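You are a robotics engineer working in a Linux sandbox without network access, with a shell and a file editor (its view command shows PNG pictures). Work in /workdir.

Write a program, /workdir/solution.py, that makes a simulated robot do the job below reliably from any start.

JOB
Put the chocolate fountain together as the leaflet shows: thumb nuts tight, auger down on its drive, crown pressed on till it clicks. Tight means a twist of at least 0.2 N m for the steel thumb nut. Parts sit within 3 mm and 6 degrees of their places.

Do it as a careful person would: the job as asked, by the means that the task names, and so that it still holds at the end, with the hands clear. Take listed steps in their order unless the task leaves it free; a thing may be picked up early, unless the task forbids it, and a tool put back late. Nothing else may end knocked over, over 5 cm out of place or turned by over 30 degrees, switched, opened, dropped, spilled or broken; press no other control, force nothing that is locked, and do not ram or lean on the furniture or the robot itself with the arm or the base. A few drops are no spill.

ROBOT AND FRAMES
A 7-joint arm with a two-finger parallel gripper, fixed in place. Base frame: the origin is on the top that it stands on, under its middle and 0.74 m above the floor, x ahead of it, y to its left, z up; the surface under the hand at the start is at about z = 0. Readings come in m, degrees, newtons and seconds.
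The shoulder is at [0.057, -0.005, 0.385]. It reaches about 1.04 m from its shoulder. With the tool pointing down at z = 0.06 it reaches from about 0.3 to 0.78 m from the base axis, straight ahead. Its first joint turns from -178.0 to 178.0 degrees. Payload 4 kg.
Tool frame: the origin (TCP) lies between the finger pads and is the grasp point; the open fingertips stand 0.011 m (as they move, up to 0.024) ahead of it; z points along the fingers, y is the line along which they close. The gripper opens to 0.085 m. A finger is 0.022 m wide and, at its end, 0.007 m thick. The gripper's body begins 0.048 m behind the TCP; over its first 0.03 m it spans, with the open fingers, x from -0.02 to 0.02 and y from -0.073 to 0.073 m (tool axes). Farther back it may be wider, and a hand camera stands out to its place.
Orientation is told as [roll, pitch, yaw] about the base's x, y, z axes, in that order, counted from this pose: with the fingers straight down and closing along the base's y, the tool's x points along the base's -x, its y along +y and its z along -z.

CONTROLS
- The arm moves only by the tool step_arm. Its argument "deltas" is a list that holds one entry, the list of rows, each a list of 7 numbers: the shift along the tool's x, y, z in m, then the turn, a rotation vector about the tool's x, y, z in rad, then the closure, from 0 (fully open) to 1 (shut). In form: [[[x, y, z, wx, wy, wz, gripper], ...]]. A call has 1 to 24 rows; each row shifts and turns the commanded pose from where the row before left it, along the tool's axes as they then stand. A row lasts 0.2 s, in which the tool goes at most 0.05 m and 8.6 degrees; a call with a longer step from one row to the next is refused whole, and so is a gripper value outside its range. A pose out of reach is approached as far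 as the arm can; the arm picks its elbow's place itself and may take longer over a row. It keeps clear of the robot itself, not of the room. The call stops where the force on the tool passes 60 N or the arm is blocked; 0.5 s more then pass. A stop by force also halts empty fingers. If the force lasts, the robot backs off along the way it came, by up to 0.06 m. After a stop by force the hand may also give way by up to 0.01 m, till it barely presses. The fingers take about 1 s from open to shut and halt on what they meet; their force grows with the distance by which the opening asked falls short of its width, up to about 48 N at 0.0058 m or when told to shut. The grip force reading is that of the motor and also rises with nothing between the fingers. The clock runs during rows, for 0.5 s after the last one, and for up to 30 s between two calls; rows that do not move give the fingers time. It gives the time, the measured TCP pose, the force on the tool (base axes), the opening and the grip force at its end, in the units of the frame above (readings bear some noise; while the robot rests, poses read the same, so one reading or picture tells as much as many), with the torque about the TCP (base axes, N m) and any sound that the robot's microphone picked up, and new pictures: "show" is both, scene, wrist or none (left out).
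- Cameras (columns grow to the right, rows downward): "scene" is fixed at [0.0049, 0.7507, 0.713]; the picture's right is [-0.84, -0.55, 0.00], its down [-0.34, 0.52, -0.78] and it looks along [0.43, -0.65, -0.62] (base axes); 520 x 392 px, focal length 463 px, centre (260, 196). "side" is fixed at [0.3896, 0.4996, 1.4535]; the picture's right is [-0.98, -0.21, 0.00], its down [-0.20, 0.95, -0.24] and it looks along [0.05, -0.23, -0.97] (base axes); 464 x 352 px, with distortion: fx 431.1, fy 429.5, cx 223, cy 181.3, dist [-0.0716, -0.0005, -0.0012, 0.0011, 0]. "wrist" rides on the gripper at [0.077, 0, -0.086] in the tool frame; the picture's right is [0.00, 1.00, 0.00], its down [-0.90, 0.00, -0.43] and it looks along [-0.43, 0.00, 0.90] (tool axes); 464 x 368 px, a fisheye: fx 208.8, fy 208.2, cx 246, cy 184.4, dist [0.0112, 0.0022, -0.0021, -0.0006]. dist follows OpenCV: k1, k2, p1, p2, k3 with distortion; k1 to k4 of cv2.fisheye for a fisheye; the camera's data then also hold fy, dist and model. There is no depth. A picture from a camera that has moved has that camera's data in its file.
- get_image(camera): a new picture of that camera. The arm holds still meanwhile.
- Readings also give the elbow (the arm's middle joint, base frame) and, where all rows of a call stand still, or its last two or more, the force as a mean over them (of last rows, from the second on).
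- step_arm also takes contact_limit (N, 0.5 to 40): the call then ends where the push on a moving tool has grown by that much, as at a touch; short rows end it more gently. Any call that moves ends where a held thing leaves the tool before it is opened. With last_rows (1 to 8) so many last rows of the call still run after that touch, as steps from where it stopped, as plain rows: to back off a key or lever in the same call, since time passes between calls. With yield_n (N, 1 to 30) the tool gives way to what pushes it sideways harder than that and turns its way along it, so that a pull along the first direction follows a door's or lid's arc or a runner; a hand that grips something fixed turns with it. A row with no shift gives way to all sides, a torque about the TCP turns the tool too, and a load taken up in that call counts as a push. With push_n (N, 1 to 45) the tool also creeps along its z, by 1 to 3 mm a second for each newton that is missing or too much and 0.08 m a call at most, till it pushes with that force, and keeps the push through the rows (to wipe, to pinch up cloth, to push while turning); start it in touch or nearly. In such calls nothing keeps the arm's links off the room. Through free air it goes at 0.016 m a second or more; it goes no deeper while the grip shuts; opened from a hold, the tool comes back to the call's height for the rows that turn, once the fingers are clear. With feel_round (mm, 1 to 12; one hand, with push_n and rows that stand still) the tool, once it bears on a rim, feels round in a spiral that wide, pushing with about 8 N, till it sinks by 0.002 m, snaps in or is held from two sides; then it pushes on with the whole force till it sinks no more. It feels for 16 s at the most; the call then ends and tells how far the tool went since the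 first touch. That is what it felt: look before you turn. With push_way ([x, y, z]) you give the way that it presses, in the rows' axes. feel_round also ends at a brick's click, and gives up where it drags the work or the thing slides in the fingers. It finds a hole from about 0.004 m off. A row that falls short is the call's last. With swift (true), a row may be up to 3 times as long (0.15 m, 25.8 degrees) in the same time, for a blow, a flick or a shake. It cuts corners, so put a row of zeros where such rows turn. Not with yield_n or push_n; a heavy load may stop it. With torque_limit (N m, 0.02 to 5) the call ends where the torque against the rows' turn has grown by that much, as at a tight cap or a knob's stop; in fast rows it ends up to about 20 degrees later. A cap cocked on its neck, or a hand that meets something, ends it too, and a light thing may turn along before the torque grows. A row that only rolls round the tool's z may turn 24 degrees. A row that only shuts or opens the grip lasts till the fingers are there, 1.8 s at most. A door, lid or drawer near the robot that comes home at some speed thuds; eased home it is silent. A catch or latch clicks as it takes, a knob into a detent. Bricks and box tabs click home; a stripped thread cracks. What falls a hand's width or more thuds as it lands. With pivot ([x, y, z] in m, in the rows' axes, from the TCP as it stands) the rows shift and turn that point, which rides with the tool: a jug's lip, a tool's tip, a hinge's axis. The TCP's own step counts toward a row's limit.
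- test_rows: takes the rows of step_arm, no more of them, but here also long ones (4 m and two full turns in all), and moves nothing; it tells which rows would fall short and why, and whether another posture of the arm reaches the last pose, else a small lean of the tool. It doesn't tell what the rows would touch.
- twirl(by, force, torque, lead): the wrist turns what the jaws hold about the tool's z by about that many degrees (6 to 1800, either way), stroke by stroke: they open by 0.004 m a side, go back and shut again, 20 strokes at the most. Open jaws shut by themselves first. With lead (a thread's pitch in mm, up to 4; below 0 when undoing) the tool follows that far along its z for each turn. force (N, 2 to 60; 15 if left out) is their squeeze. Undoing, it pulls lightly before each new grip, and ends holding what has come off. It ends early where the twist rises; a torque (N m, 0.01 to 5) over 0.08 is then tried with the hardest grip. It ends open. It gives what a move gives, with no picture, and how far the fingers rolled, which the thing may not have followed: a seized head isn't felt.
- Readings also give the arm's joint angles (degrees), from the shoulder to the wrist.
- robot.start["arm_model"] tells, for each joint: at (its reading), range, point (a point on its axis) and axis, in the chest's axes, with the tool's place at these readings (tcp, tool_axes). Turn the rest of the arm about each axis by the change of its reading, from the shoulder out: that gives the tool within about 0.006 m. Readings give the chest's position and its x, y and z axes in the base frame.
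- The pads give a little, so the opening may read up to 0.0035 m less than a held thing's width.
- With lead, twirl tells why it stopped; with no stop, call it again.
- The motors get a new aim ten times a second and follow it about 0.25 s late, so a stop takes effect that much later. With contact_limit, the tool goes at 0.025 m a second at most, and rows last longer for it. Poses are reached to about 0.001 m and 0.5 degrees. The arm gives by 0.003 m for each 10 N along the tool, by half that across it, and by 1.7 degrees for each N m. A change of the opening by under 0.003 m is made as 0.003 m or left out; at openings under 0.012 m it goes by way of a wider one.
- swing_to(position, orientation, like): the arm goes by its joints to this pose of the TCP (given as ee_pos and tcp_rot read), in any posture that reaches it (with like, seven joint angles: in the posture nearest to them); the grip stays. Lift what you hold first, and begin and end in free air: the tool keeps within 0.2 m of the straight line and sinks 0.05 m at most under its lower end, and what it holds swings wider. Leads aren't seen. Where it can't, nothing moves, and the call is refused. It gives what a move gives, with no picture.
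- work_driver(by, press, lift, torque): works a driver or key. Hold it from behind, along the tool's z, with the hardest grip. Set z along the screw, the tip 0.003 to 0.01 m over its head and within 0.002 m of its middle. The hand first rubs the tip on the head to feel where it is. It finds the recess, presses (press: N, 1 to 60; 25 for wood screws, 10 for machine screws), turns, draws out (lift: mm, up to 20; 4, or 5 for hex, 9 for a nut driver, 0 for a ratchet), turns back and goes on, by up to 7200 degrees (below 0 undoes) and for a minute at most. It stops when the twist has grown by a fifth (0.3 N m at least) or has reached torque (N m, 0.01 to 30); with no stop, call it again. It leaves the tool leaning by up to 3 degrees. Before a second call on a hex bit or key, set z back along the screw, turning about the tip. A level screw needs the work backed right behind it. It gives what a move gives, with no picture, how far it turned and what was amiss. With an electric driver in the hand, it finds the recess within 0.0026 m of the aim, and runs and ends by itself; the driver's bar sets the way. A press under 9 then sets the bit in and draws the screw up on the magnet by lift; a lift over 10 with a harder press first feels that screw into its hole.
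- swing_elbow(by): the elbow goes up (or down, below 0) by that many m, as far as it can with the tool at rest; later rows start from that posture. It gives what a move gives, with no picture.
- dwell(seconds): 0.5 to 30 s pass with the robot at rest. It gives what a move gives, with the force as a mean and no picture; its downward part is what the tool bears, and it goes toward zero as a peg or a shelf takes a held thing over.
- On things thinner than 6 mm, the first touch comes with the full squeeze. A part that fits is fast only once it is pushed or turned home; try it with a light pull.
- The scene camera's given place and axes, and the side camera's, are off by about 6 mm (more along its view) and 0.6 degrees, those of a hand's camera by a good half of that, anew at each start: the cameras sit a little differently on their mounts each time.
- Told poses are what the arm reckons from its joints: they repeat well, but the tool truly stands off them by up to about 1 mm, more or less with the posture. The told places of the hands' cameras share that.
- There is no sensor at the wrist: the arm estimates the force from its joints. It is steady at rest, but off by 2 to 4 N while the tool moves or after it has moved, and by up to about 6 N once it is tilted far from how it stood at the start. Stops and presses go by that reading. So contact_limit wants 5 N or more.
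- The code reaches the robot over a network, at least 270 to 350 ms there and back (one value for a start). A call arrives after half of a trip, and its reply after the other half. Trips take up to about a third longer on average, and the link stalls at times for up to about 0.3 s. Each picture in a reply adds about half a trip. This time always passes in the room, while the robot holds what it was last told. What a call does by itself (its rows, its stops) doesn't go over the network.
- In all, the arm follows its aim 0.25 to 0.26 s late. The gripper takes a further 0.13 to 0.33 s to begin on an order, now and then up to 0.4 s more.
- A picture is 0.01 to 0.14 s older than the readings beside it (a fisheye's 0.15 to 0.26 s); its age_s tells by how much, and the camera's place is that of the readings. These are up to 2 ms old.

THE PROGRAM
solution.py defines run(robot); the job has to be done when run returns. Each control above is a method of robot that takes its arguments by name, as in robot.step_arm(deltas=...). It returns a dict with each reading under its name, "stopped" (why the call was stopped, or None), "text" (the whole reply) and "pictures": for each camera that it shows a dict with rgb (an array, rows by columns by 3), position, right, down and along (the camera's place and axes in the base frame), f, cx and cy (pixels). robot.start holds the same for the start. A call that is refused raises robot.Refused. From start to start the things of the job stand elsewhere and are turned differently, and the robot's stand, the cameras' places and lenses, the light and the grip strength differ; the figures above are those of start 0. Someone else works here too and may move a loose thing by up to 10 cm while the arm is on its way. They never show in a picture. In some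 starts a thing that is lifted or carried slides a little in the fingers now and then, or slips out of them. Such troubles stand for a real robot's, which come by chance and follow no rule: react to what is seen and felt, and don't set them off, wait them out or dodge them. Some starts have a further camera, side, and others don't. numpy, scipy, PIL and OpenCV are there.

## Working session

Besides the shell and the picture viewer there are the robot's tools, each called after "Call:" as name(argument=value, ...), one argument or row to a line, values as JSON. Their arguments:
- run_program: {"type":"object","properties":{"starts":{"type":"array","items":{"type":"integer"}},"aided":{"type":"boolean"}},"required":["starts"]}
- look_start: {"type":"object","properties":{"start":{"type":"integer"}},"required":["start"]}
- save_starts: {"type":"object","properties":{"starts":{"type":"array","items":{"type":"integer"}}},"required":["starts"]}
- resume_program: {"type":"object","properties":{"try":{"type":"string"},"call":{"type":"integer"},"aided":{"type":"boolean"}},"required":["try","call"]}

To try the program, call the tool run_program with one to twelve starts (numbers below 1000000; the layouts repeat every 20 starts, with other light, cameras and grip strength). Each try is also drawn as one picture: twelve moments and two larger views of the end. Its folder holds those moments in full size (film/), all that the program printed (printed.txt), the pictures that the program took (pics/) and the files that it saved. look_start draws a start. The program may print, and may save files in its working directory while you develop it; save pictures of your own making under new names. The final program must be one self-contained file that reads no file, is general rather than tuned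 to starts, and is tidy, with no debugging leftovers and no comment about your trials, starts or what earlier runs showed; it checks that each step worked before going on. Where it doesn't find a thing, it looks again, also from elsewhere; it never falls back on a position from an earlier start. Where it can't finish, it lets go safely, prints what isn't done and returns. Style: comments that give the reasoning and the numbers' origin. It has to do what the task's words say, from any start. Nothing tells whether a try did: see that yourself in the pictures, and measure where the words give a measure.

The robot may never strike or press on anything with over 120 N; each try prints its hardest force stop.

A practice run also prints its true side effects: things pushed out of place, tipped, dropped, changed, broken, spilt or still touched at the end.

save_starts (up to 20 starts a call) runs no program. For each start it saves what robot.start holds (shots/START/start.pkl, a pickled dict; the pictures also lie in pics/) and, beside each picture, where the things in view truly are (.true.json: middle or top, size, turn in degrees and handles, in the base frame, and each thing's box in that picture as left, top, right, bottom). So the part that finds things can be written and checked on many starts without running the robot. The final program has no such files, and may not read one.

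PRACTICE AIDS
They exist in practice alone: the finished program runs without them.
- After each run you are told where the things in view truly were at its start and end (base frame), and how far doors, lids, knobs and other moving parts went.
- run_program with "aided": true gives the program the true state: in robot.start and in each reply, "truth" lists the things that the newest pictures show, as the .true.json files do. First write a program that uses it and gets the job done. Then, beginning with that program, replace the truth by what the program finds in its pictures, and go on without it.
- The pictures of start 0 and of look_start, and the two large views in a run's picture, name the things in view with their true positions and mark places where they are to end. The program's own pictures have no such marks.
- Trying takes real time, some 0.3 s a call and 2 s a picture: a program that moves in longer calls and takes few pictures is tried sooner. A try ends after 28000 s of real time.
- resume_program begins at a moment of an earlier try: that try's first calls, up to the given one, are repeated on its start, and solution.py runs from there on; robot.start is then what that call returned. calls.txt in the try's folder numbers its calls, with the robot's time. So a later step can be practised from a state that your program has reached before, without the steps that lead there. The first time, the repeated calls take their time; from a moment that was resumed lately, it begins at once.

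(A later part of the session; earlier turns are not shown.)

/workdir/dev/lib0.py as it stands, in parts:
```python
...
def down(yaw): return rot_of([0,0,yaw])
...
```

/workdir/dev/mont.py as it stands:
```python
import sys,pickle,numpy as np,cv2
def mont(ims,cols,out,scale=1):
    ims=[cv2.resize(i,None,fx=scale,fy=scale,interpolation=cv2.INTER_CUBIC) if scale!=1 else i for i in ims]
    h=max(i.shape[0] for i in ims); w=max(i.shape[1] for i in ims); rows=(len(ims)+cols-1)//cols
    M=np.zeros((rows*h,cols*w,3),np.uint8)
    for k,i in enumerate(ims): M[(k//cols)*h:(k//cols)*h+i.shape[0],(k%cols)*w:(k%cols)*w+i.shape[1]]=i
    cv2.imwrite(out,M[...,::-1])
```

```bash
cd /workdir; df -h . | tail -1
mkdir -p src; cat > src/a_head.py <<'E'
"""Put the chocolate fountain together in the leaflet's order.

Seal on the drive, column on the studs, two thumb nuts, auger, large tier, sleeve, middle
tier, sleeve, small tier, crown.  Every part is found with the hand camera just before it is
gripped and measured again in the hand beside its place.  Lengths are in m, angles in degrees.
"""
import itertools
from collections import namedtuple

import cv2
import numpy as np
from scipy.ndimage import map_coordinates, maximum_filter
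from scipy.optimize import least_squares, minimize
from scipy.spatial.transform import Rotation

UP = np.array([0.0, 0.0, 1.0])


class Trouble(Exception):
    """A step did not work; it may be tried again."""


class Lost(Trouble):
    """The part has left the fingers."""


# ---------------------------------------------------------------------------- geometry

def rot_z(deg):
    c, s = np.cos(np.radians(deg)), np.sin(np.radians(deg))
    return np.array([[c, -s, 0], [s, c, 0], [0, 0, 1]])


def rot_y(deg):
    c, s = np.cos(np.radians(deg)), np.sin(np.radians(deg))
    return np.array([[c, 0, s], [0, 1, 0], [-s, 0, c]])


def rot_of(vector):
    return Rotation.from_rotvec(vector).as_matrix()


def turn_of(matrix):
    return Rotation.from_matrix(matrix).as_rotvec()


def heading(deg):
    return rot_z(deg)[:, 0]


def bearing(v):
    return float(np.degrees(np.arctan2(v[1], v[0])))


def wrap(deg, period=360):
    return (deg + period / 2) % period - period / 2


def at(p, z):
    return np.array([p[0], p[1], z])


def apart(a, b):
    """Level distance of two points."""
    return float(np.hypot(a[0] - b[0], a[1] - b[1]))


FINGERS_DOWN = np.diag([-1.0, 1.0, -1.0])


def hand_axes(side, lean):
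    """Tool axes with the camera on the bearing `side` and the jaws closing level.

    lean > 0 tips the hand toward the camera's side, lean < 0 brings the camera on top.
    """
    return rot_z(side + 180) @ FINGERS_DOWN @ rot_y(-lean)


E
cat > src/b_kin.py <<'E'
# ---------------------------------------------------------------------------- the arm's shape

# Shoulder, link lengths and the links' side offsets: arm_model with all joints turned to zero.
SHOULDER = np.array([0.06, 0.0, 0.3848])
UPPER_ARM, FOREARM, WRIST_TO_TCP = 0.4208, 0.3143, 0.3095
JOINT_LOW = np.array([-175, -126, -175, 2, -175, -117, -175])
JOINT_HIGH = np.array([175, 126, 175, 145, 175, 117, 175])
HALF_TURN = np.diag([-1.0, -1.0, 1.0])
CAMERA_IN_HAND = np.array([0.077, 0.0, -0.086])
WIDEST = 0.085


def forward(q):
    """TCP, tool axes, elbow and wrist at the joint angles q."""
    upper = rot_z(q[0]) @ rot_y(q[1])
    rolled = upper @ rot_z(-q[2])
    elbow = SHOULDER + upper @ [0, -0.0118, UPPER_ARM] + rolled @ [0, 0.0128, 0]
    fore = rolled @ rot_y(q[3])
    wrist = elbow + FOREARM * fore[:, 2]
    axes = fore @ rot_z(-q[4]) @ rot_y(q[5]) @ rot_z(-q[6]) @ HALF_TURN
    return wrist + WRIST_TO_TCP * axes[:, 2], axes, elbow, wrist


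def inverse(p, axes, swivel, flip):
    """Joint angles for a pose (side offsets neglected), or None if it is out of reach.

    swivel turns the elbow away from its highest place; flip (+-1) is the wrist bend's sign.
    """
    reach = p - WRIST_TO_TCP * axes[:, 2] - SHOULDER
    d = np.linalg.norm(reach)
    bend = (d * d - UPPER_ARM ** 2 - FOREARM ** 2) / (2 * UPPER_ARM * FOREARM)
    if abs(bend) >= 1:
        return None
    u = reach / d
    top = (UP - u * u[2]) / np.hypot(u[0], u[1])
    across = np.array([u[1], -u[0], 0]) / np.hypot(u[0], u[1])
    out = top * np.cos(np.radians(swivel)) + across * np.sin(np.radians(swivel))
    along = (d * d + UPPER_ARM ** 2 - FOREARM ** 2) / (2 * d)
    elbow = along * u + np.sqrt(UPPER_ARM ** 2 - along ** 2) * out
    sign = 1 if elbow[:2] @ reach[:2] > 0 else -1
    q1, q2 = bearing(sign * elbow), sign * np.degrees(np.arccos(elbow[2] / UPPER_ARM))
    upper = rot_z(q1) @ rot_y(q2)
    q3, q4 = -bearing(upper.T @ (reach - elbow)), np.degrees(np.arccos(bend))
    m = (upper @ rot_z(-q3) @ rot_y(q4)).T @ axes @ HALF_TURN
    q6 = flip * np.degrees(np.arccos(np.clip(m[2, 2], -1, 1)))
    return np.array([q1, q2, q3, q4, -bearing(flip * m[:, 2]), q6,
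                     -bearing([-flip * m[2, 0], flip * m[2, 1]])])


def follow(q, p, axes):
    """The joint angles next to q that reach a nearby pose, as the arm's own rows find them."""
    q = np.array(q, float)
    for _ in range(40):
        p0, axes0 = forward(q)[:2]
        error = np.r_[p - p0, 0.3 * turn_of(axes @ axes0.T)]
        size = np.linalg.norm(error)
        if size < 3e-4:
            return q
        columns = []
        for step in np.eye(7) * 0.01:
            p1, axes1 = forward(q + step)[:2]
            m = axes1 @ axes0.T
            columns.append(np.r_[p1 - p0, 0.3 * m[2, 1], 0.3 * m[0, 2], 0.3 * m[1, 0]] / 0.01)
        jac = np.array(columns).T
        change = jac.T @ np.linalg.solve(jac @ jac.T + 1e-8 * np.eye(6),
                                         error * min(1, 0.03 / size))
        q = np.clip(q + change, JOINT_LOW + 1, JOINT_HIGH - 1)
    return None


def joint_margin(q):
    """Degrees to the nearest joint stop; the elbow, which needs fewer, counts thrice."""
    room = np.minimum(q - JOINT_LOW, JOINT_HIGH - q)
    room[3] = min(3 * (JOINT_HIGH[3] - q[3]), q[3] - 10)
    return room.min()


def fingertip(opening):
    """How far the tips stand ahead of the TCP: 0.011 open, 0.024 shut, on a 0.057 link."""
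    return 0.024 - 0.0573 + np.sqrt(0.0573 ** 2 - (opening / 2 - 0.006) ** 2)


def beads(a, b, radius):
    """Balls (x, y, z, radius) that fill the rod from a to b."""
    count = int(np.linalg.norm(np.subtract(b, a)) / max(radius, 0.006)) + 2
    return np.c_[np.linspace(a, b, count), np.full(count, radius)]


def hand_balls(opening):
    """The gripper as balls in the tool frame, after its outline in the scene camera."""
    h, t = opening / 2, fingertip(opening)
    rods = []
    for sx, sy in itertools.product((-1, 1), repeat=2):
        for x, (y0, z0), (y1, z1), radius in (
                (0.008, (h + 0.003, t - 0.003), (h + 0.003, t - 0.035), 0.003),   # pad
                (0.004, (h + 0.008, t - 0.012), (h + 0.008, t - 0.040), 0.004),   # its back
                (0.008, (h + 0.007, t - 0.044), (h + 0.027, t - 0.050), 0.006),   # knuckle
                (0.007, (h + 0.027, t - 0.050), (0.064, -0.080), 0.007),          # outer link
                (0.014, (h + 0.007, t - 0.050), (0.013, -0.080), 0.006),          # inner link
                (0.011, (0.0, -0.054), (0.015, -0.054), 0.006),                   # palm
                (0.011, (0.015, -0.054), (0.038, -0.088), 0.006)):
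            rods.append(beads((sx * x, sy * y0, z0), (sx * x, sy * y1, z1), radius))
    for y in (-0.014, 0, 0.014):                                  # the box opposite the camera
        rods.append(beads((-0.054, y, -0.090), (-0.054, y, -0.122), 0.004))
        rods.append(beads((-0.054, y, -0.090), (-0.036, y, -0.090), 0.004))
    rods.append([[*(0.028 * heading(a) - 0.114 * UP), 0.01] for a in range(0, 360, 30)])
    rods.append(beads((0, 0, -0.135), (0, 0, -0.21), 0.040))      # body
    rods.append(beads((0, 0, -0.24), (0, 0, -0.31), 0.050))       # wrist
    rods.append(beads((0.04, 0, -0.128), (0.07, 0, -0.11), 0.008))
    rods.append([[0.084, 0, -0.103, 0.021]])                      # hand camera
    rods.append(beads((0.064, -0.03, -0.16), (0.064, 0.03, -0.16), 0.022))
    return np.vstack(rods)


def placed(balls, p, axes):
    return np.c_[p + balls[:, :3] @ axes.T, balls[:, 3]]


def link_balls(q):
    _, _, elbow, wrist = forward(q)
    return np.vstack([beads((SHOULDER + elbow) / 2, elbow, 0.055), beads(elbow, wrist, 0.05)])


class Room:
    """What the arm must keep clear of: upright rings, the table, the wall and the leaflet."""

    def __init__(self):
        # A ring is (x, y, inner radius, outer radius, bottom, top).  The robot's stand is a
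        # plate 0.22 x 0.35 with a pole on one corner, and the arm's own foot.
        self.rings = {'stand': [(0.01, y, 0, 0.115, 0, 0.105) for y in (-0.04, 0.03, 0.1)]
                      + [(0.09, y, 0, 0.04, 0, 0.105) for y in (-0.11, -0.04, 0.04, 0.11, 0.18)]
                      + [(-0.06, 0.17, 0, 0.04, 0, 2.0), (0.06, 0, 0, 0.06, 0, 0.44)]}
        self.blocks = {}    # convex bodies: rows (normal, offset), the normals pointing out

    def clearance(self, balls, skip=()):
        p, radius = balls[:, :3], balls[:, 3]
        rings = np.array([r for name, own in self.rings.items() if name not in skip for r in own])
        rho = np.hypot(p[:, :1] - rings[:, 0], p[:, 1:2] - rings[:, 1])
        level = np.maximum(np.maximum(rings[:, 2] - rho, rho - rings[:, 3]), 0)
        upright = np.maximum(np.maximum(rings[:, 4] - p[:, 2:], p[:, 2:] - rings[:, 5]), 0)
        gap = np.hypot(level, upright).min(axis=1)
        if 'table' not in skip:
            gap = np.minimum(gap, p[:, 2])
        for name, faces in self.blocks.items():
            if name not in skip:
                gap = np.minimum(gap, (p @ faces[:, :3].T - faces[:, 3]).max(axis=1))
        return float((gap - radius).min())

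    def postures(self, poses):
        """(cost, joint angles per pose) for every posture that follows the poses freely."""
        found = []
        for swivel, flip in itertools.product((0, 25, -25), (1, -1)):
            qs = [inverse(p, axes, swivel, flip) for p, axes in poses]
            if any(q is None for q in qs):
                break
            margin = min(joint_margin(q) for q in qs)
            jump = max([np.abs(a - b).max() for a, b in zip(qs, qs[1:])], default=0)
            if margin < 7 or jump > 75:
                continue
            if min(self.clearance(link_balls(q)) for q in (qs[0], qs[-1])) < 0.03:
                continue
            # A nearly straight wrist makes small turns of the tool into large ones of joints.
            straight = max(0, 20 - min(abs(q[5]) for q in qs))
            found.append((0.6 * abs(swivel) + 2 * max(0, 30 - margin) + 3 * straight, qs))
        return found


E
cat > src/c_arm.py <<'E'
# ---------------------------------------------------------------------------- moving

def travel_cost(q_from, q_to):
    change = np.abs(q_to - q_from)
    return 0.3 * change.max() + 0.08 * change.sum()


class Arm:
    """The robot's controls, with the commanded pose kept track of."""

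    def __init__(self, robot, room):
        self.robot, self.room = robot, room
        self.read(robot.start)
        self.aim = (self.p, self.axes)
        self.opening = WIDEST       # as asked of the jaws
        self.load = None            # balls of the held part, in the tool frame

    def read(self, reply):
        self.reply = reply
        self.p = np.array(reply['ee_pos'])
        self.axes = (Rotation.from_euler('xyz', reply['tcp_rot'], degrees=True).as_matrix()
                     @ FINGERS_DOWN)
        self.q = np.array(reply['joint angles'])
        self.gap = reply['finger_gap']
        self.force, self.torque = np.array(reply['ft_force']), np.array(reply['ft_torque'])
        return reply['stopped']

    def judge(self, stopped, expected=False):
        """Turn a stop that was not asked for into an exception."""
        if stopped and 'left the tool' in stopped:
            self.load = None
            raise Lost('the part slipped out of the fingers')
        if stopped and not expected:
            raise Trouble(stopped)

    def rows(self, poses, step, turn):
        """Rows through the poses, and the aim after each row.

        The robot takes rows to four decimals, so each row makes up for the rounding before it.
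        A pose may carry a new opening as its third entry.
        """
        p, axes = self.aim
        rows, aims = [], []
        for goal, goal_axes, *opening in poses:
            self.opening = opening[0] if opening else self.opening
            closure = round(float(np.clip(1 - self.opening / WIDEST, 0, 1)), 4)
            p0, axes0, spin = p, axes, turn_of(axes.T @ goal_axes)
            count = int(max(np.linalg.norm(goal - p) / step,
                            np.degrees(np.linalg.norm(spin)) / turn)) + 1
            for share in np.arange(1, count + 1) / count:
                shift = np.round(axes.T @ (p0 + share * (goal - p0) - p), 4)
                twist = np.round(turn_of(axes.T @ axes0 @ rot_of(share * spin)), 4)
                if opening and np.abs(shift).max() <= 1e-4 and np.abs(twist).max() <= 2e-4:
                    shift, twist = np.zeros(3), np.zeros(3)     # a still row waits for the jaws
                p, axes = p + axes @ shift, axes @ rot_of(twist)
                rows.append([*map(float, shift), *map(float, twist), closure])
                aims.append((p, axes))
        return rows, aims

    def move(self, *poses, step=0.035, turn=8.4, **options):
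        """Go through the poses in straight lines; true if a limit that was asked for ended it."""
        rows, aims = self.rows(poses, step, turn)
        for first in range(0, len(rows), 24):
            start = self.aim[0]
            stopped = self.read(self.robot.step_arm(deltas=[rows[first:first + 24]], **options))
            self.aim = aims[first:first + 24][-1]
            if stopped and "row's line" in stopped and 'contact_limit' in options:
                way = (self.aim[0] - start) / np.linalg.norm(self.aim[0] - start)
                self.aim = (start + way * (way @ (self.p - start)), self.aim[1])
            elif stopped or 'push_n' in options:
                self.aim = (self.p, self.axes)
            if stopped:
                self.judge(stopped, expected='as was asked' in stopped or 'push_n' in options)
                return True
        return False

    def shift(self, by, **options):
        return self.move((self.aim[0] + by, self.aim[1]), **options)

    def jaws(self, opening):
        self.move((*self.aim, opening))

    def rest(self, seconds=0.5):
        self.judge(self.read(self.robot.dwell(seconds=seconds)))

    def balls(self):
        hand = hand_balls(min(self.gap, WIDEST))
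        return hand if self.load is None else np.vstack([hand, self.load])

    def swing(self, q, pose=None):
        """Go by the joints to q, halving the way where swing_to finds it too crooked."""
        p, axes = pose or forward(q)[:2]
        orientation = Rotation.from_matrix(axes @ FINGERS_DOWN).as_euler('xyz', degrees=True)
        way = np.array([forward(s)[0] for s in np.linspace(self.q, q, 9)])
        crooked = (np.linalg.norm(way - np.linspace(way[0], way[-1], 9), axis=1).max() > 0.14
                   or way[:, 2].min() < min(way[0, 2], way[-1, 2]) - 0.035)
        if not crooked:
            try:
                stopped = self.read(self.robot.swing_to(
                    position=p.tolist(), orientation=orientation.tolist(), like=q.tolist()))
            except self.robot.Refused as refusal:
                if np.abs(q - self.q).max() < 20:
                    raise Trouble(f'no way there: {refusal}')
            else:
                self.aim = (self.p, self.axes) if stopped else (p, axes)
                return self.judge(stopped)
        self.swing((self.q + q) / 2)
        self.swing(q, pose)

    def way_is_free(self, q_from, q_to, margin):
        balls = self.balls()
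        count = int(np.abs(q_to - q_from).sum() / 8) + 3
        for q in np.linspace(q_from, q_to, count):
            body = np.vstack([placed(balls, *forward(q)[:2]), link_balls(q)])
            if self.room.clearance(body) < margin:
                return False
        return True

    def travel(self, pose, q):
        """Go to a pose in the posture q: up as far as the way needs, across, and down."""
        lifts = (0, 0.03, 0.06, 0.1, 0.15, 0.21, 0.28)
        starts = {h: follow(self.q, self.aim[0] + h * UP, self.aim[1]) for h in lifts}
        ends = {h: follow(q, pose[0] + h * UP, pose[1]) for h in lifts}
        # The margin covers what is not known exactly: places of things, and the swing's path.
        for margin in (0.025, 0.012):
            for a, b in sorted(itertools.product(lifts, lifts), key=lambda h: max(h) + sum(h)):
                if starts[a] is None or ends[b] is None:
                    continue
                if self.way_is_free(starts[a], ends[b], margin):
                    if a:
                        self.shift(a * UP)
                    self.swing(ends[b], (pose[0] + b * UP, pose[1]))
                    if b:
                        self.move(pose)
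                    return
        raise Trouble('found no free way for the arm')

    def choose(self, options, q_from=None):
        """The cheapest of options (cost, poses, anything) that the arm can follow.

        Returns (cost, joint angles per pose, poses, anything), or None.
        """
        q_from = self.q if q_from is None else q_from
        best = None
        for own, poses, rest in sorted(options, key=lambda option: option[0]):
            if best and own > best[0]:
                break
            for cost, qs in self.room.postures(poses):
                cost += own + travel_cost(q_from, qs[0])
                if not best or cost < best[0]:
                    best = (cost, qs, poses, rest)
        return best

    def go_to_best(self, options):
        """Travel to the first pose of the cheapest option; returns its poses and extras."""
        best = self.choose(options)
        if not best:
            raise Trouble('out of the arm\'s reach')
        self.travel(best[2][0], best[1][0])
        return best[2], best[3]


E
cat > dev/hook.py <<'E'
# ---- dev hook
import pickle, time
class Rec:
    def __init__(s,robot):
        s._r=robot; s.start=robot.start; s.Refused=robot.Refused; s.log=[]; s.n=0; s.tag=''; s.truth={}
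        s._note('start',{},robot.start)
    def _note(s,name,kw,o):
        if o.get('truth') is not None: s.last_truth=o['truth']
        d={k:v for k,v in o.items() if k not in('pictures',)}
        d['pictures']={c:dict({k:v for k,v in p.items() if k!='rgb'},png=cv2.imencode('.png',p['rgb'])[1]) for c,p in (o.get('pictures') or {}).items()}
        with open('log.pkl','ab') as f: pickle.dump((s.n,name,kw,d,s.tag),f)
    def __getattr__(s,name):
        def call(**kw):
            o=getattr(s._r,name)(**kw); s.n+=1; s._note(name,kw,o); return o
        return call
def brief(o):
    t=[l for l in o['text'].split('\n') if not l.startswith(('chest','elbow','joint','clock','ee_pos','tcp_rot','ft_','finger','gripper','mean'))]
    return f"t{o['clock']} p{o['ee_pos']} r{o['tcp_rot']} F{o['ft_force']} M{o['ft_torque']} gap{o['finger_gap']} gf{o['gripper_force']} {' | '.join(t)[:260]}"
E
cat > dev/rl.py <<'E'
import pickle,glob,cv2,numpy as np,os
def rundir(n=None):
    if n is None: return sorted(glob.glob('/workdir/runs/*'))[-1]
    return glob.glob('/workdir/runs/%03d_*'%int(n))[0]
def load(n=None):
    out=[]
    with open(rundir(n)+'/log.pkl','rb') as f:
        while True:
            try: e=pickle.load(f)
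            except EOFError: break
            for p in e[3]['pictures'].values(): p['rgb']=cv2.imdecode(p.pop('png'),1)
            out.append(e)
    return out
def shots(n=None):
    return [dict(n=e[0],tag=e[4],pic=p,o=e[3],cam=c) for e in load(n) for c,p in e[3]['pictures'].items()]
E
cat > dev/e7.py <<'E'
def view_pose(target,dist,side,lean):
    axes=hand_axes(side,lean); along=axes@np.array([-0.43,0,0.903]); along=axes@rot_y(8)@np.array([-0.43,0,0.903])
    return target-dist*along-axes@CAMERA_IN_HAND,axes
def run(robot):
    robot=Rec(robot); room=Room(); arm=Arm(robot,room)
    T={}
    def upd():
        cnt={}
        for t in robot.last_truth:
            k=t['name']; cnt[k]=cnt.get(k,0)+1; T[k+(str(cnt[k]) if cnt[k]>1 else '')]=t
    def shot(tag):
        robot.tag=tag; arm.rest(); arm.read(robot.get_image(camera='wrist')); upd()
    upd()
    arm.shift((0.45-arm.p[2])*UP)
    arm.go_to_best([(0,[(0.43*heading(45)+0.5*UP,hand_axes(225,-5))],None)]); shot('survey')
    for k,t in T.items():
        c=t['centre']
        if 'leaflet' not in k and 'board' not in k and 'tray' not in k: room.rings[k]=[(c[0],c[1],0,t['size'][0]/2 if t['size'][2]<0.1 else 0.03,0,t['foot_top_z'][1])]
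    B=np.array(T['chocolate fountain base']['centre']); S=np.array(T['spacer sleeve']['centre'])
    tray=np.mean([T[k+' fountain tier']['centre'] for k in ('small','middle','large')],axis=0)
    n=heading(bearing(S-tray)-90); room.blocks['wall']=np.array([[*n,-0.13]])
    def look(tag,target,dist,sides,leans):
        hb=hand_balls(0.085); opts=[]
        for s in sides:
            for l in leans:
                pose=view_pose(target,dist,s,l)
                if room.clearance(placed(hb,*pose))>0.025: opts.append((abs(l-leans[0])+0.5*abs(wrap(s-sides[0])),[pose],None))
        try: arm.go_to_best(opts); shot(tag)
        except Trouble as e: print(tag,e)
    al=lambda s:[s+d for d in (0,15,-15,30,-30)]
    look('tray',at(tray,0.02),0.42,al(bearing(-tray)),(0,10,20))
    look('tray2',at(tray,0.02),0.27,al(bearing(-tray)+60),(-10,0,10,20))
    for s,l,d in ((0,-10,0.3),(60,0,0.17),(150,0,0.17),(240,-15,0.17),(240,15,0.17)):
        look('bowl',at(B,0.075),d,al(bearing(-B)+s-120),(l,l+10,l-10))
    Bd=np.mean([T[k]['centre'] for k in ('spacer sleeve','fountain crown','shaft seal','fountain auger') if k in T],axis=0)
    look('board',at(Bd,0.02),0.42,al(bearing(n)),(-10,0,10))
    N=(np.array(T['steel thumb nut']['centre'])+T['steel thumb nut2']['centre']+T['spacer sleeve']['centre'])/3
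    for s,l,d in ((-135,0,0.19),(-45,-15,0.26),(45,10,0.17),(135,-10,0.18),(90,15,0.25),(0,-20,0.16)):
        look('cal',at(N,0.03),d,al(bearing(n)+s),(l,l+10,l-10,l-20))
    look('column',at(T['fountain column']['centre'],0.1),0.24,al(T['fountain column']['yaw']-90),(15,25,5))
    look('auger',at(T['fountain auger']['centre'],0.15),0.2,al(T['fountain auger']['yaw']-90),(15,25,5))
    print({k:(v['centre'],v['yaw']) for k,v in T.items() if k.split()[-1] in ('leaflet','tray','board')})
E
cat src/a_head.py src/b_kin.py src/c_arm.py dev/hook.py dev/e7.py > solution.py; python3 -c "
import solution as s,numpy as np,time
q=np.array([10,30,5,90,20,50,30.]);p,R,_,_=s.forward(q)
t=time.time();print(s.inverse(p,R,0,1),s.inverse(p,R,25,-1),s.follow(q,p+[0,0,.2],R),time.time()-t,s.hand_balls(.03).shape)
print(s.forward(s.inverse(p,R,25,-1))[0]-p)"
```

```text
/dev/vda        252G  1.5G   80G   2% /
[6.86338257e+00 3.00744456e+01 2.97940489e-15 8.98595030e+01
 2.33228249e+01 5.08404467e+01 2.72466835e+01] [ -18.90794307   35.52025708  -41.9506751    89.85950303 -130.87732936
  -62.75750738 -171.97887332] [ 8.79276753 23.71106523  3.5545145  62.24988162 16.3545645  82.43473513
 41.3160341 ] 0.004946231842041016 (269, 4)
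[-7.32752699e-03  9.94653594e-05  4.97135175e-03]
```

Call:
run_program(
  starts=[20,22,29,32],
  aided=true,
)

```text
start 20: the program crashed; ended at 7 s after 4 calls; force stops 0; side effects: none; picture: runs/009_start20/film.png
truly, at the start (base frame, m): chocolate fountain base middle [0.485, -0.026, 0.047], turned 127.0 degrees; shaft seal middle [0.368, 0.204, 0.024], turned 108.0 degrees; fountain column middle [0.168, 0.185, 0.105], turned 108.0 degrees; fountain auger middle [0.129, 0.304, 0.104], turned 108.0 degrees; large fountain tier middle [0.731, -0.268, 0.025], turned 133.0 degrees; spacer sleeve middle [0.282, 0.178, 0.032], turned 108.0 degrees; middle fountain tier middle [0.727, -0.112, 0.025], turned 133.0 degrees; spacer sleeve middle [0.254, 0.261, 0.032], turned 108.0 degrees; small fountain tier middle [0.856, -0.172, 0.025], turned 133.0 degrees; fountain crown middle [0.226, 0.345, 0.034], turned 108.0 degrees; steel thumb nut middle [0.342, 0.28, 0.028], turned 108.0 degrees; steel thumb nut middle [0.317, 0.356, 0.028], turned 108.0 degrees; fountain parts board middle [0.244, 0.258, 0.01], turned 108.0 degrees
truly, at the end (base frame, m): chocolate fountain base middle [0.485, -0.026, 0.047], turned 127.0 degrees; shaft seal middle [0.368, 0.204, 0.024], turned 108.0 degrees; fountain column middle [0.168, 0.185, 0.105], turned 108.0 degrees; fountain auger middle [0.129, 0.304, 0.104], turned 108.0 degrees; large fountain tier middle [0.731, -0.268, 0.025], turned 133.0 degrees; spacer sleeve middle [0.282, 0.178, 0.032], turned 108.0 degrees; middle fountain tier middle [0.727, -0.112, 0.025], turned 133.0 degrees; spacer sleeve middle [0.254, 0.261, 0.032], turned 108.0 degrees; small fountain tier middle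 [0.856, -0.172, 0.025], turned 133.0 degrees; fountain crown middle [0.226, 0.345, 0.034], turned 108.0 degrees; steel thumb nut middle [0.342, 0.28, 0.028], turned 108.0 degrees; steel thumb nut middle [0.317, 0.356, 0.028], turned 108.0 degrees
Traceback (most recent call last):
  File "solution.py", line 440, in run
    arm.go_to_best([(0,[(0.43*heading(45)+0.5*UP,hand_axes(225,-5))],None)]); shot('survey')
                                                                              ~~~~^^^^^^^^^^
  File "solution.py", line 437, in shot
    robot.tag=tag; arm.rest(); arm.read(robot.get_image(camera='wrist')); upd()
                               ~~~~~~~~^^^^^^^^^^^^^^^^^^^^^^^^^^^^^^^^^
  File "solution.py", line 265, in read
    self.p = np.array(reply['ee_pos'])
                      ~~~~~^^^^^^^^^^
KeyError: 'ee_pos'

start 22: the program crashed; ended at 6 s after 4 calls; force stops 0; side effects: none; picture: runs/009_start22/film.png
truly, at the start (base frame, m): chocolate fountain base middle [0.379, 0.115, 0.047], turned 46.0 degrees; shaft seal middle [0.289, 0.346, 0.024], turned 131.0 degrees; fountain column middle [0.112, 0.253, 0.105], turned 131.0 degrees; fountain auger middle [0.03, 0.348, 0.104], turned 131.0 degrees; large fountain tier middle [0.658, -0.189, 0.025], turned 142.0 degrees; spacer sleeve middle [0.22, 0.289, 0.032], turned 131.0 degrees; middle fountain tier middle [0.628, -0.036, 0.025], turned 142.0 degrees; spacer sleeve middle [0.162, 0.356, 0.032], turned 131.0 degrees; small fountain tier middle [0.766, -0.074, 0.025], turned 142.0 degrees; fountain crown middle [0.105, 0.423, 0.034], turned 131.0 degrees; steel thumb nut middle [0.237, 0.407, 0.028], turned 131.0 degrees; steel thumb nut middle [0.185, 0.468, 0.028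], turned 131.0 degrees
truly, at the end (base frame, m): chocolate fountain base middle [0.379, 0.115, 0.047], turned 46.0 degrees; shaft seal middle [0.289, 0.346, 0.024], turned 131.0 degrees; fountain column middle [0.112, 0.253, 0.105], turned 131.0 degrees; fountain auger middle [0.03, 0.348, 0.104], turned 131.0 degrees; large fountain tier middle [0.658, -0.189, 0.025], turned 142.0 degrees; spacer sleeve middle [0.22, 0.289, 0.032], turned 131.0 degrees; middle fountain tier middle [0.628, -0.036, 0.025], turned 142.0 degrees; spacer sleeve middle [0.162, 0.356, 0.032], turned 131.0 degrees; small fountain tier middle [0.766, -0.074, 0.025], turned 142.0 degrees; fountain crown middle [0.105, 0.423, 0.034], turned 131.0 degrees; steel thumb nut middle [0.237, 0.407, 0.028], turned 131.0 degrees; steel thumb nut middle [0.185, 0.468, 0.028], turned 131.0 degrees
Traceback (most recent call last):
  File "solution.py", line 440, in run
    arm.go_to_best([(0,[(0.43*heading(45)+0.5*UP,hand_axes(225,-5))],None)]); shot('survey')
                                                                              ~~~~^^^^^^^^^^
  File "solution.py", line 437, in shot
    robot.tag=tag; arm.rest(); arm.read(robot.get_image(camera='wrist')); upd()
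                               ~~~~~~~~^^^^^^^^^^^^^^^^^^^^^^^^^^^^^^^^^
  File "solution.py", line 265, in read
    self.p = np.array(reply['ee_pos'])
                      ~~~~~^^^^^^^^^^
KeyError: 'ee_pos'

start 29: the program crashed; ended at 16 s after 6 calls; force stops 0; side effects: none; picture: runs/009_start29/film.png
truly, at the start (base frame, m): chocolate fountain base middle [0.444, -0.143, 0.047], turned -114.0 degrees; shaft seal middle [0.432, 0.097, 0.024], turned 96.0 degrees; fountain column middle [0.233, 0.121, 0.105], turned 96.0 degrees; fountain auger middle [0.22, 0.245, 0.104], turned 96.0 degrees; large fountain tier middle [0.388, -0.544, 0.025], turned 96.0 degrees; spacer sleeve middle [0.342, 0.089, 0.032], turned 96.0 degrees; middle fountain tier middle [0.478, -0.417, 0.025], turned 96.0 degrees; spacer sleeve middle [0.333, 0.177, 0.032], turned 96.0 degrees; small fountain tier middle [0.545, -0.543, 0.025], turned 96.0 degrees; fountain crown middle [0.323, 0.264, 0.034], turned 96.0 degrees; steel thumb nut middle [0.423, 0.177, 0.028], turned 96.0 degrees; steel thumb nut middle [0.414, 0.256, 0.028], turned 96.0 degrees; fountain tray middle [0.449, -0.486, 0.006], turned 96.0 degrees
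truly, at the end (base frame, m): chocolate fountain base middle [0.444, -0.143, 0.047], turned -114.0 degrees; shaft seal middle [0.432, 0.097, 0.024], turned 96.0 degrees; fountain column middle [0.233, 0.121, 0.105], turned 96.0 degrees; fountain auger middle [0.22, 0.245, 0.104], turned 96.0 degrees; large fountain tier middle [0.388, -0.544, 0.025], turned 96.0 degrees; spacer sleeve middle [0.342, 0.089, 0.032], turned 96.0 degrees; middle fountain tier middle [0.478, -0.417, 0.025], turned 96.0 degrees; spacer sleeve middle [0.333, 0.177, 0.032], turned 96.0 degrees; small fountain tier middle [0.545, -0.543, 0.025], turned 96.0 degrees; fountain crown middle [0.323, 0.264, 0.034], turned 96.0 degrees; steel thumb nut middle [0.423, 0.177, 0.028], turned 96.0 degrees; steel thumb nut middle [0.414, 0.256, 0.028], turned 96.0 degrees
Traceback (most recent call last):
  File "solution.py", line 440, in run
    arm.go_to_best([(0,[(0.43*heading(45)+0.5*UP,hand_axes(225,-5))],None)]); shot('survey')
                                                                              ~~~~^^^^^^^^^^
  File "solution.py", line 437, in shot
    robot.tag=tag; arm.rest(); arm.read(robot.get_image(camera='wrist')); upd()
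                               ~~~~~~~~^^^^^^^^^^^^^^^^^^^^^^^^^^^^^^^^^
  File "solution.py", line 265, in read
    self.p = np.array(reply['ee_pos'])
                      ~~~~~^^^^^^^^^^
KeyError: 'ee_pos'

start 32: the program crashed; ended at 7 s after 4 calls; force stops 0; side effects: none; picture: runs/009_start32/film.png
truly, at the start (base frame, m): chocolate fountain base middle [0.425, 0.347, 0.047], turned 113.0 degrees; shaft seal middle [0.2, 0.471, 0.024], turned -179.0 degrees; fountain column middle [0.159, 0.275, 0.105], turned -179.0 degrees; fountain auger middle [0.034, 0.273, 0.104], turned -179.0 degrees; large fountain tier middle [0.78, 0.304, 0.025], turned 176.0 degrees; spacer sleeve middle [0.2, 0.381, 0.032], turned -179.0 degrees; middle fountain tier middle [0.67, 0.414, 0.025], turned 176.0 degrees; spacer sleeve middle [0.112, 0.379, 0.032], turned -179.0 degrees; small fountain tier middle [0.805, 0.459, 0.025], turned 176.0 degrees; fountain crown middle [0.024, 0.378, 0.034], turned -179.0 degrees; steel thumb nut middle [0.12, 0.47, 0.028], turned -179.0 degrees; steel thumb nut middle [0.04, 0.468, 0.028], turned -179.0 degrees; fountain leaflet middle [0.677, 0.026, 0.133], turned -171.0 degrees
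truly, at the end (base frame, m): chocolate fountain base middle [0.425, 0.347, 0.047], turned 113.0 degrees; shaft seal middle [0.2, 0.471, 0.024], turned -179.0 degrees; fountain column middle [0.159, 0.275, 0.105], turned -179.0 degrees; fountain auger middle [0.034, 0.273, 0.104], turned -179.0 degrees; large fountain tier middle [0.78, 0.304, 0.025], turned 176.0 degrees; spacer sleeve middle [0.2, 0.381, 0.032], turned -179.0 degrees; middle fountain tier middle [0.67, 0.414, 0.025], turned 176.0 degrees; spacer sleeve middle [0.112, 0.379, 0.032], turned -179.0 degrees; small fountain tier middle [0.805, 0.459, 0.025], turned 176.0 degrees; fountain crown middle [0.024, 0.378, 0.034], turned -179.0 degrees; steel thumb nut middle [0.12, 0.47, 0.028], turned -179.0 degrees; steel thumb nut middle [0.04, 0.468, 0.028], turned -179.0 degrees
Traceback (most recent call last):
  File "solution.py", line 440, in run
    arm.go_to_best([(0,[(0.43*heading(45)+0.5*UP,hand_axes(225,-5))],None)]); shot('survey')
                                                                              ~~~~^^^^^^^^^^
  File "solution.py", line 437, in shot
    robot.tag=tag; arm.rest(); arm.read(robot.get_image(camera='wrist')); upd()
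                               ~~~~~~~~^^^^^^^^^^^^^^^^^^^^^^^^^^^^^^^^^
  File "solution.py", line 265, in read
    self.p = np.array(reply['ee_pos'])
                      ~~~~~^^^^^^^^^^
KeyError: 'ee_pos'
```

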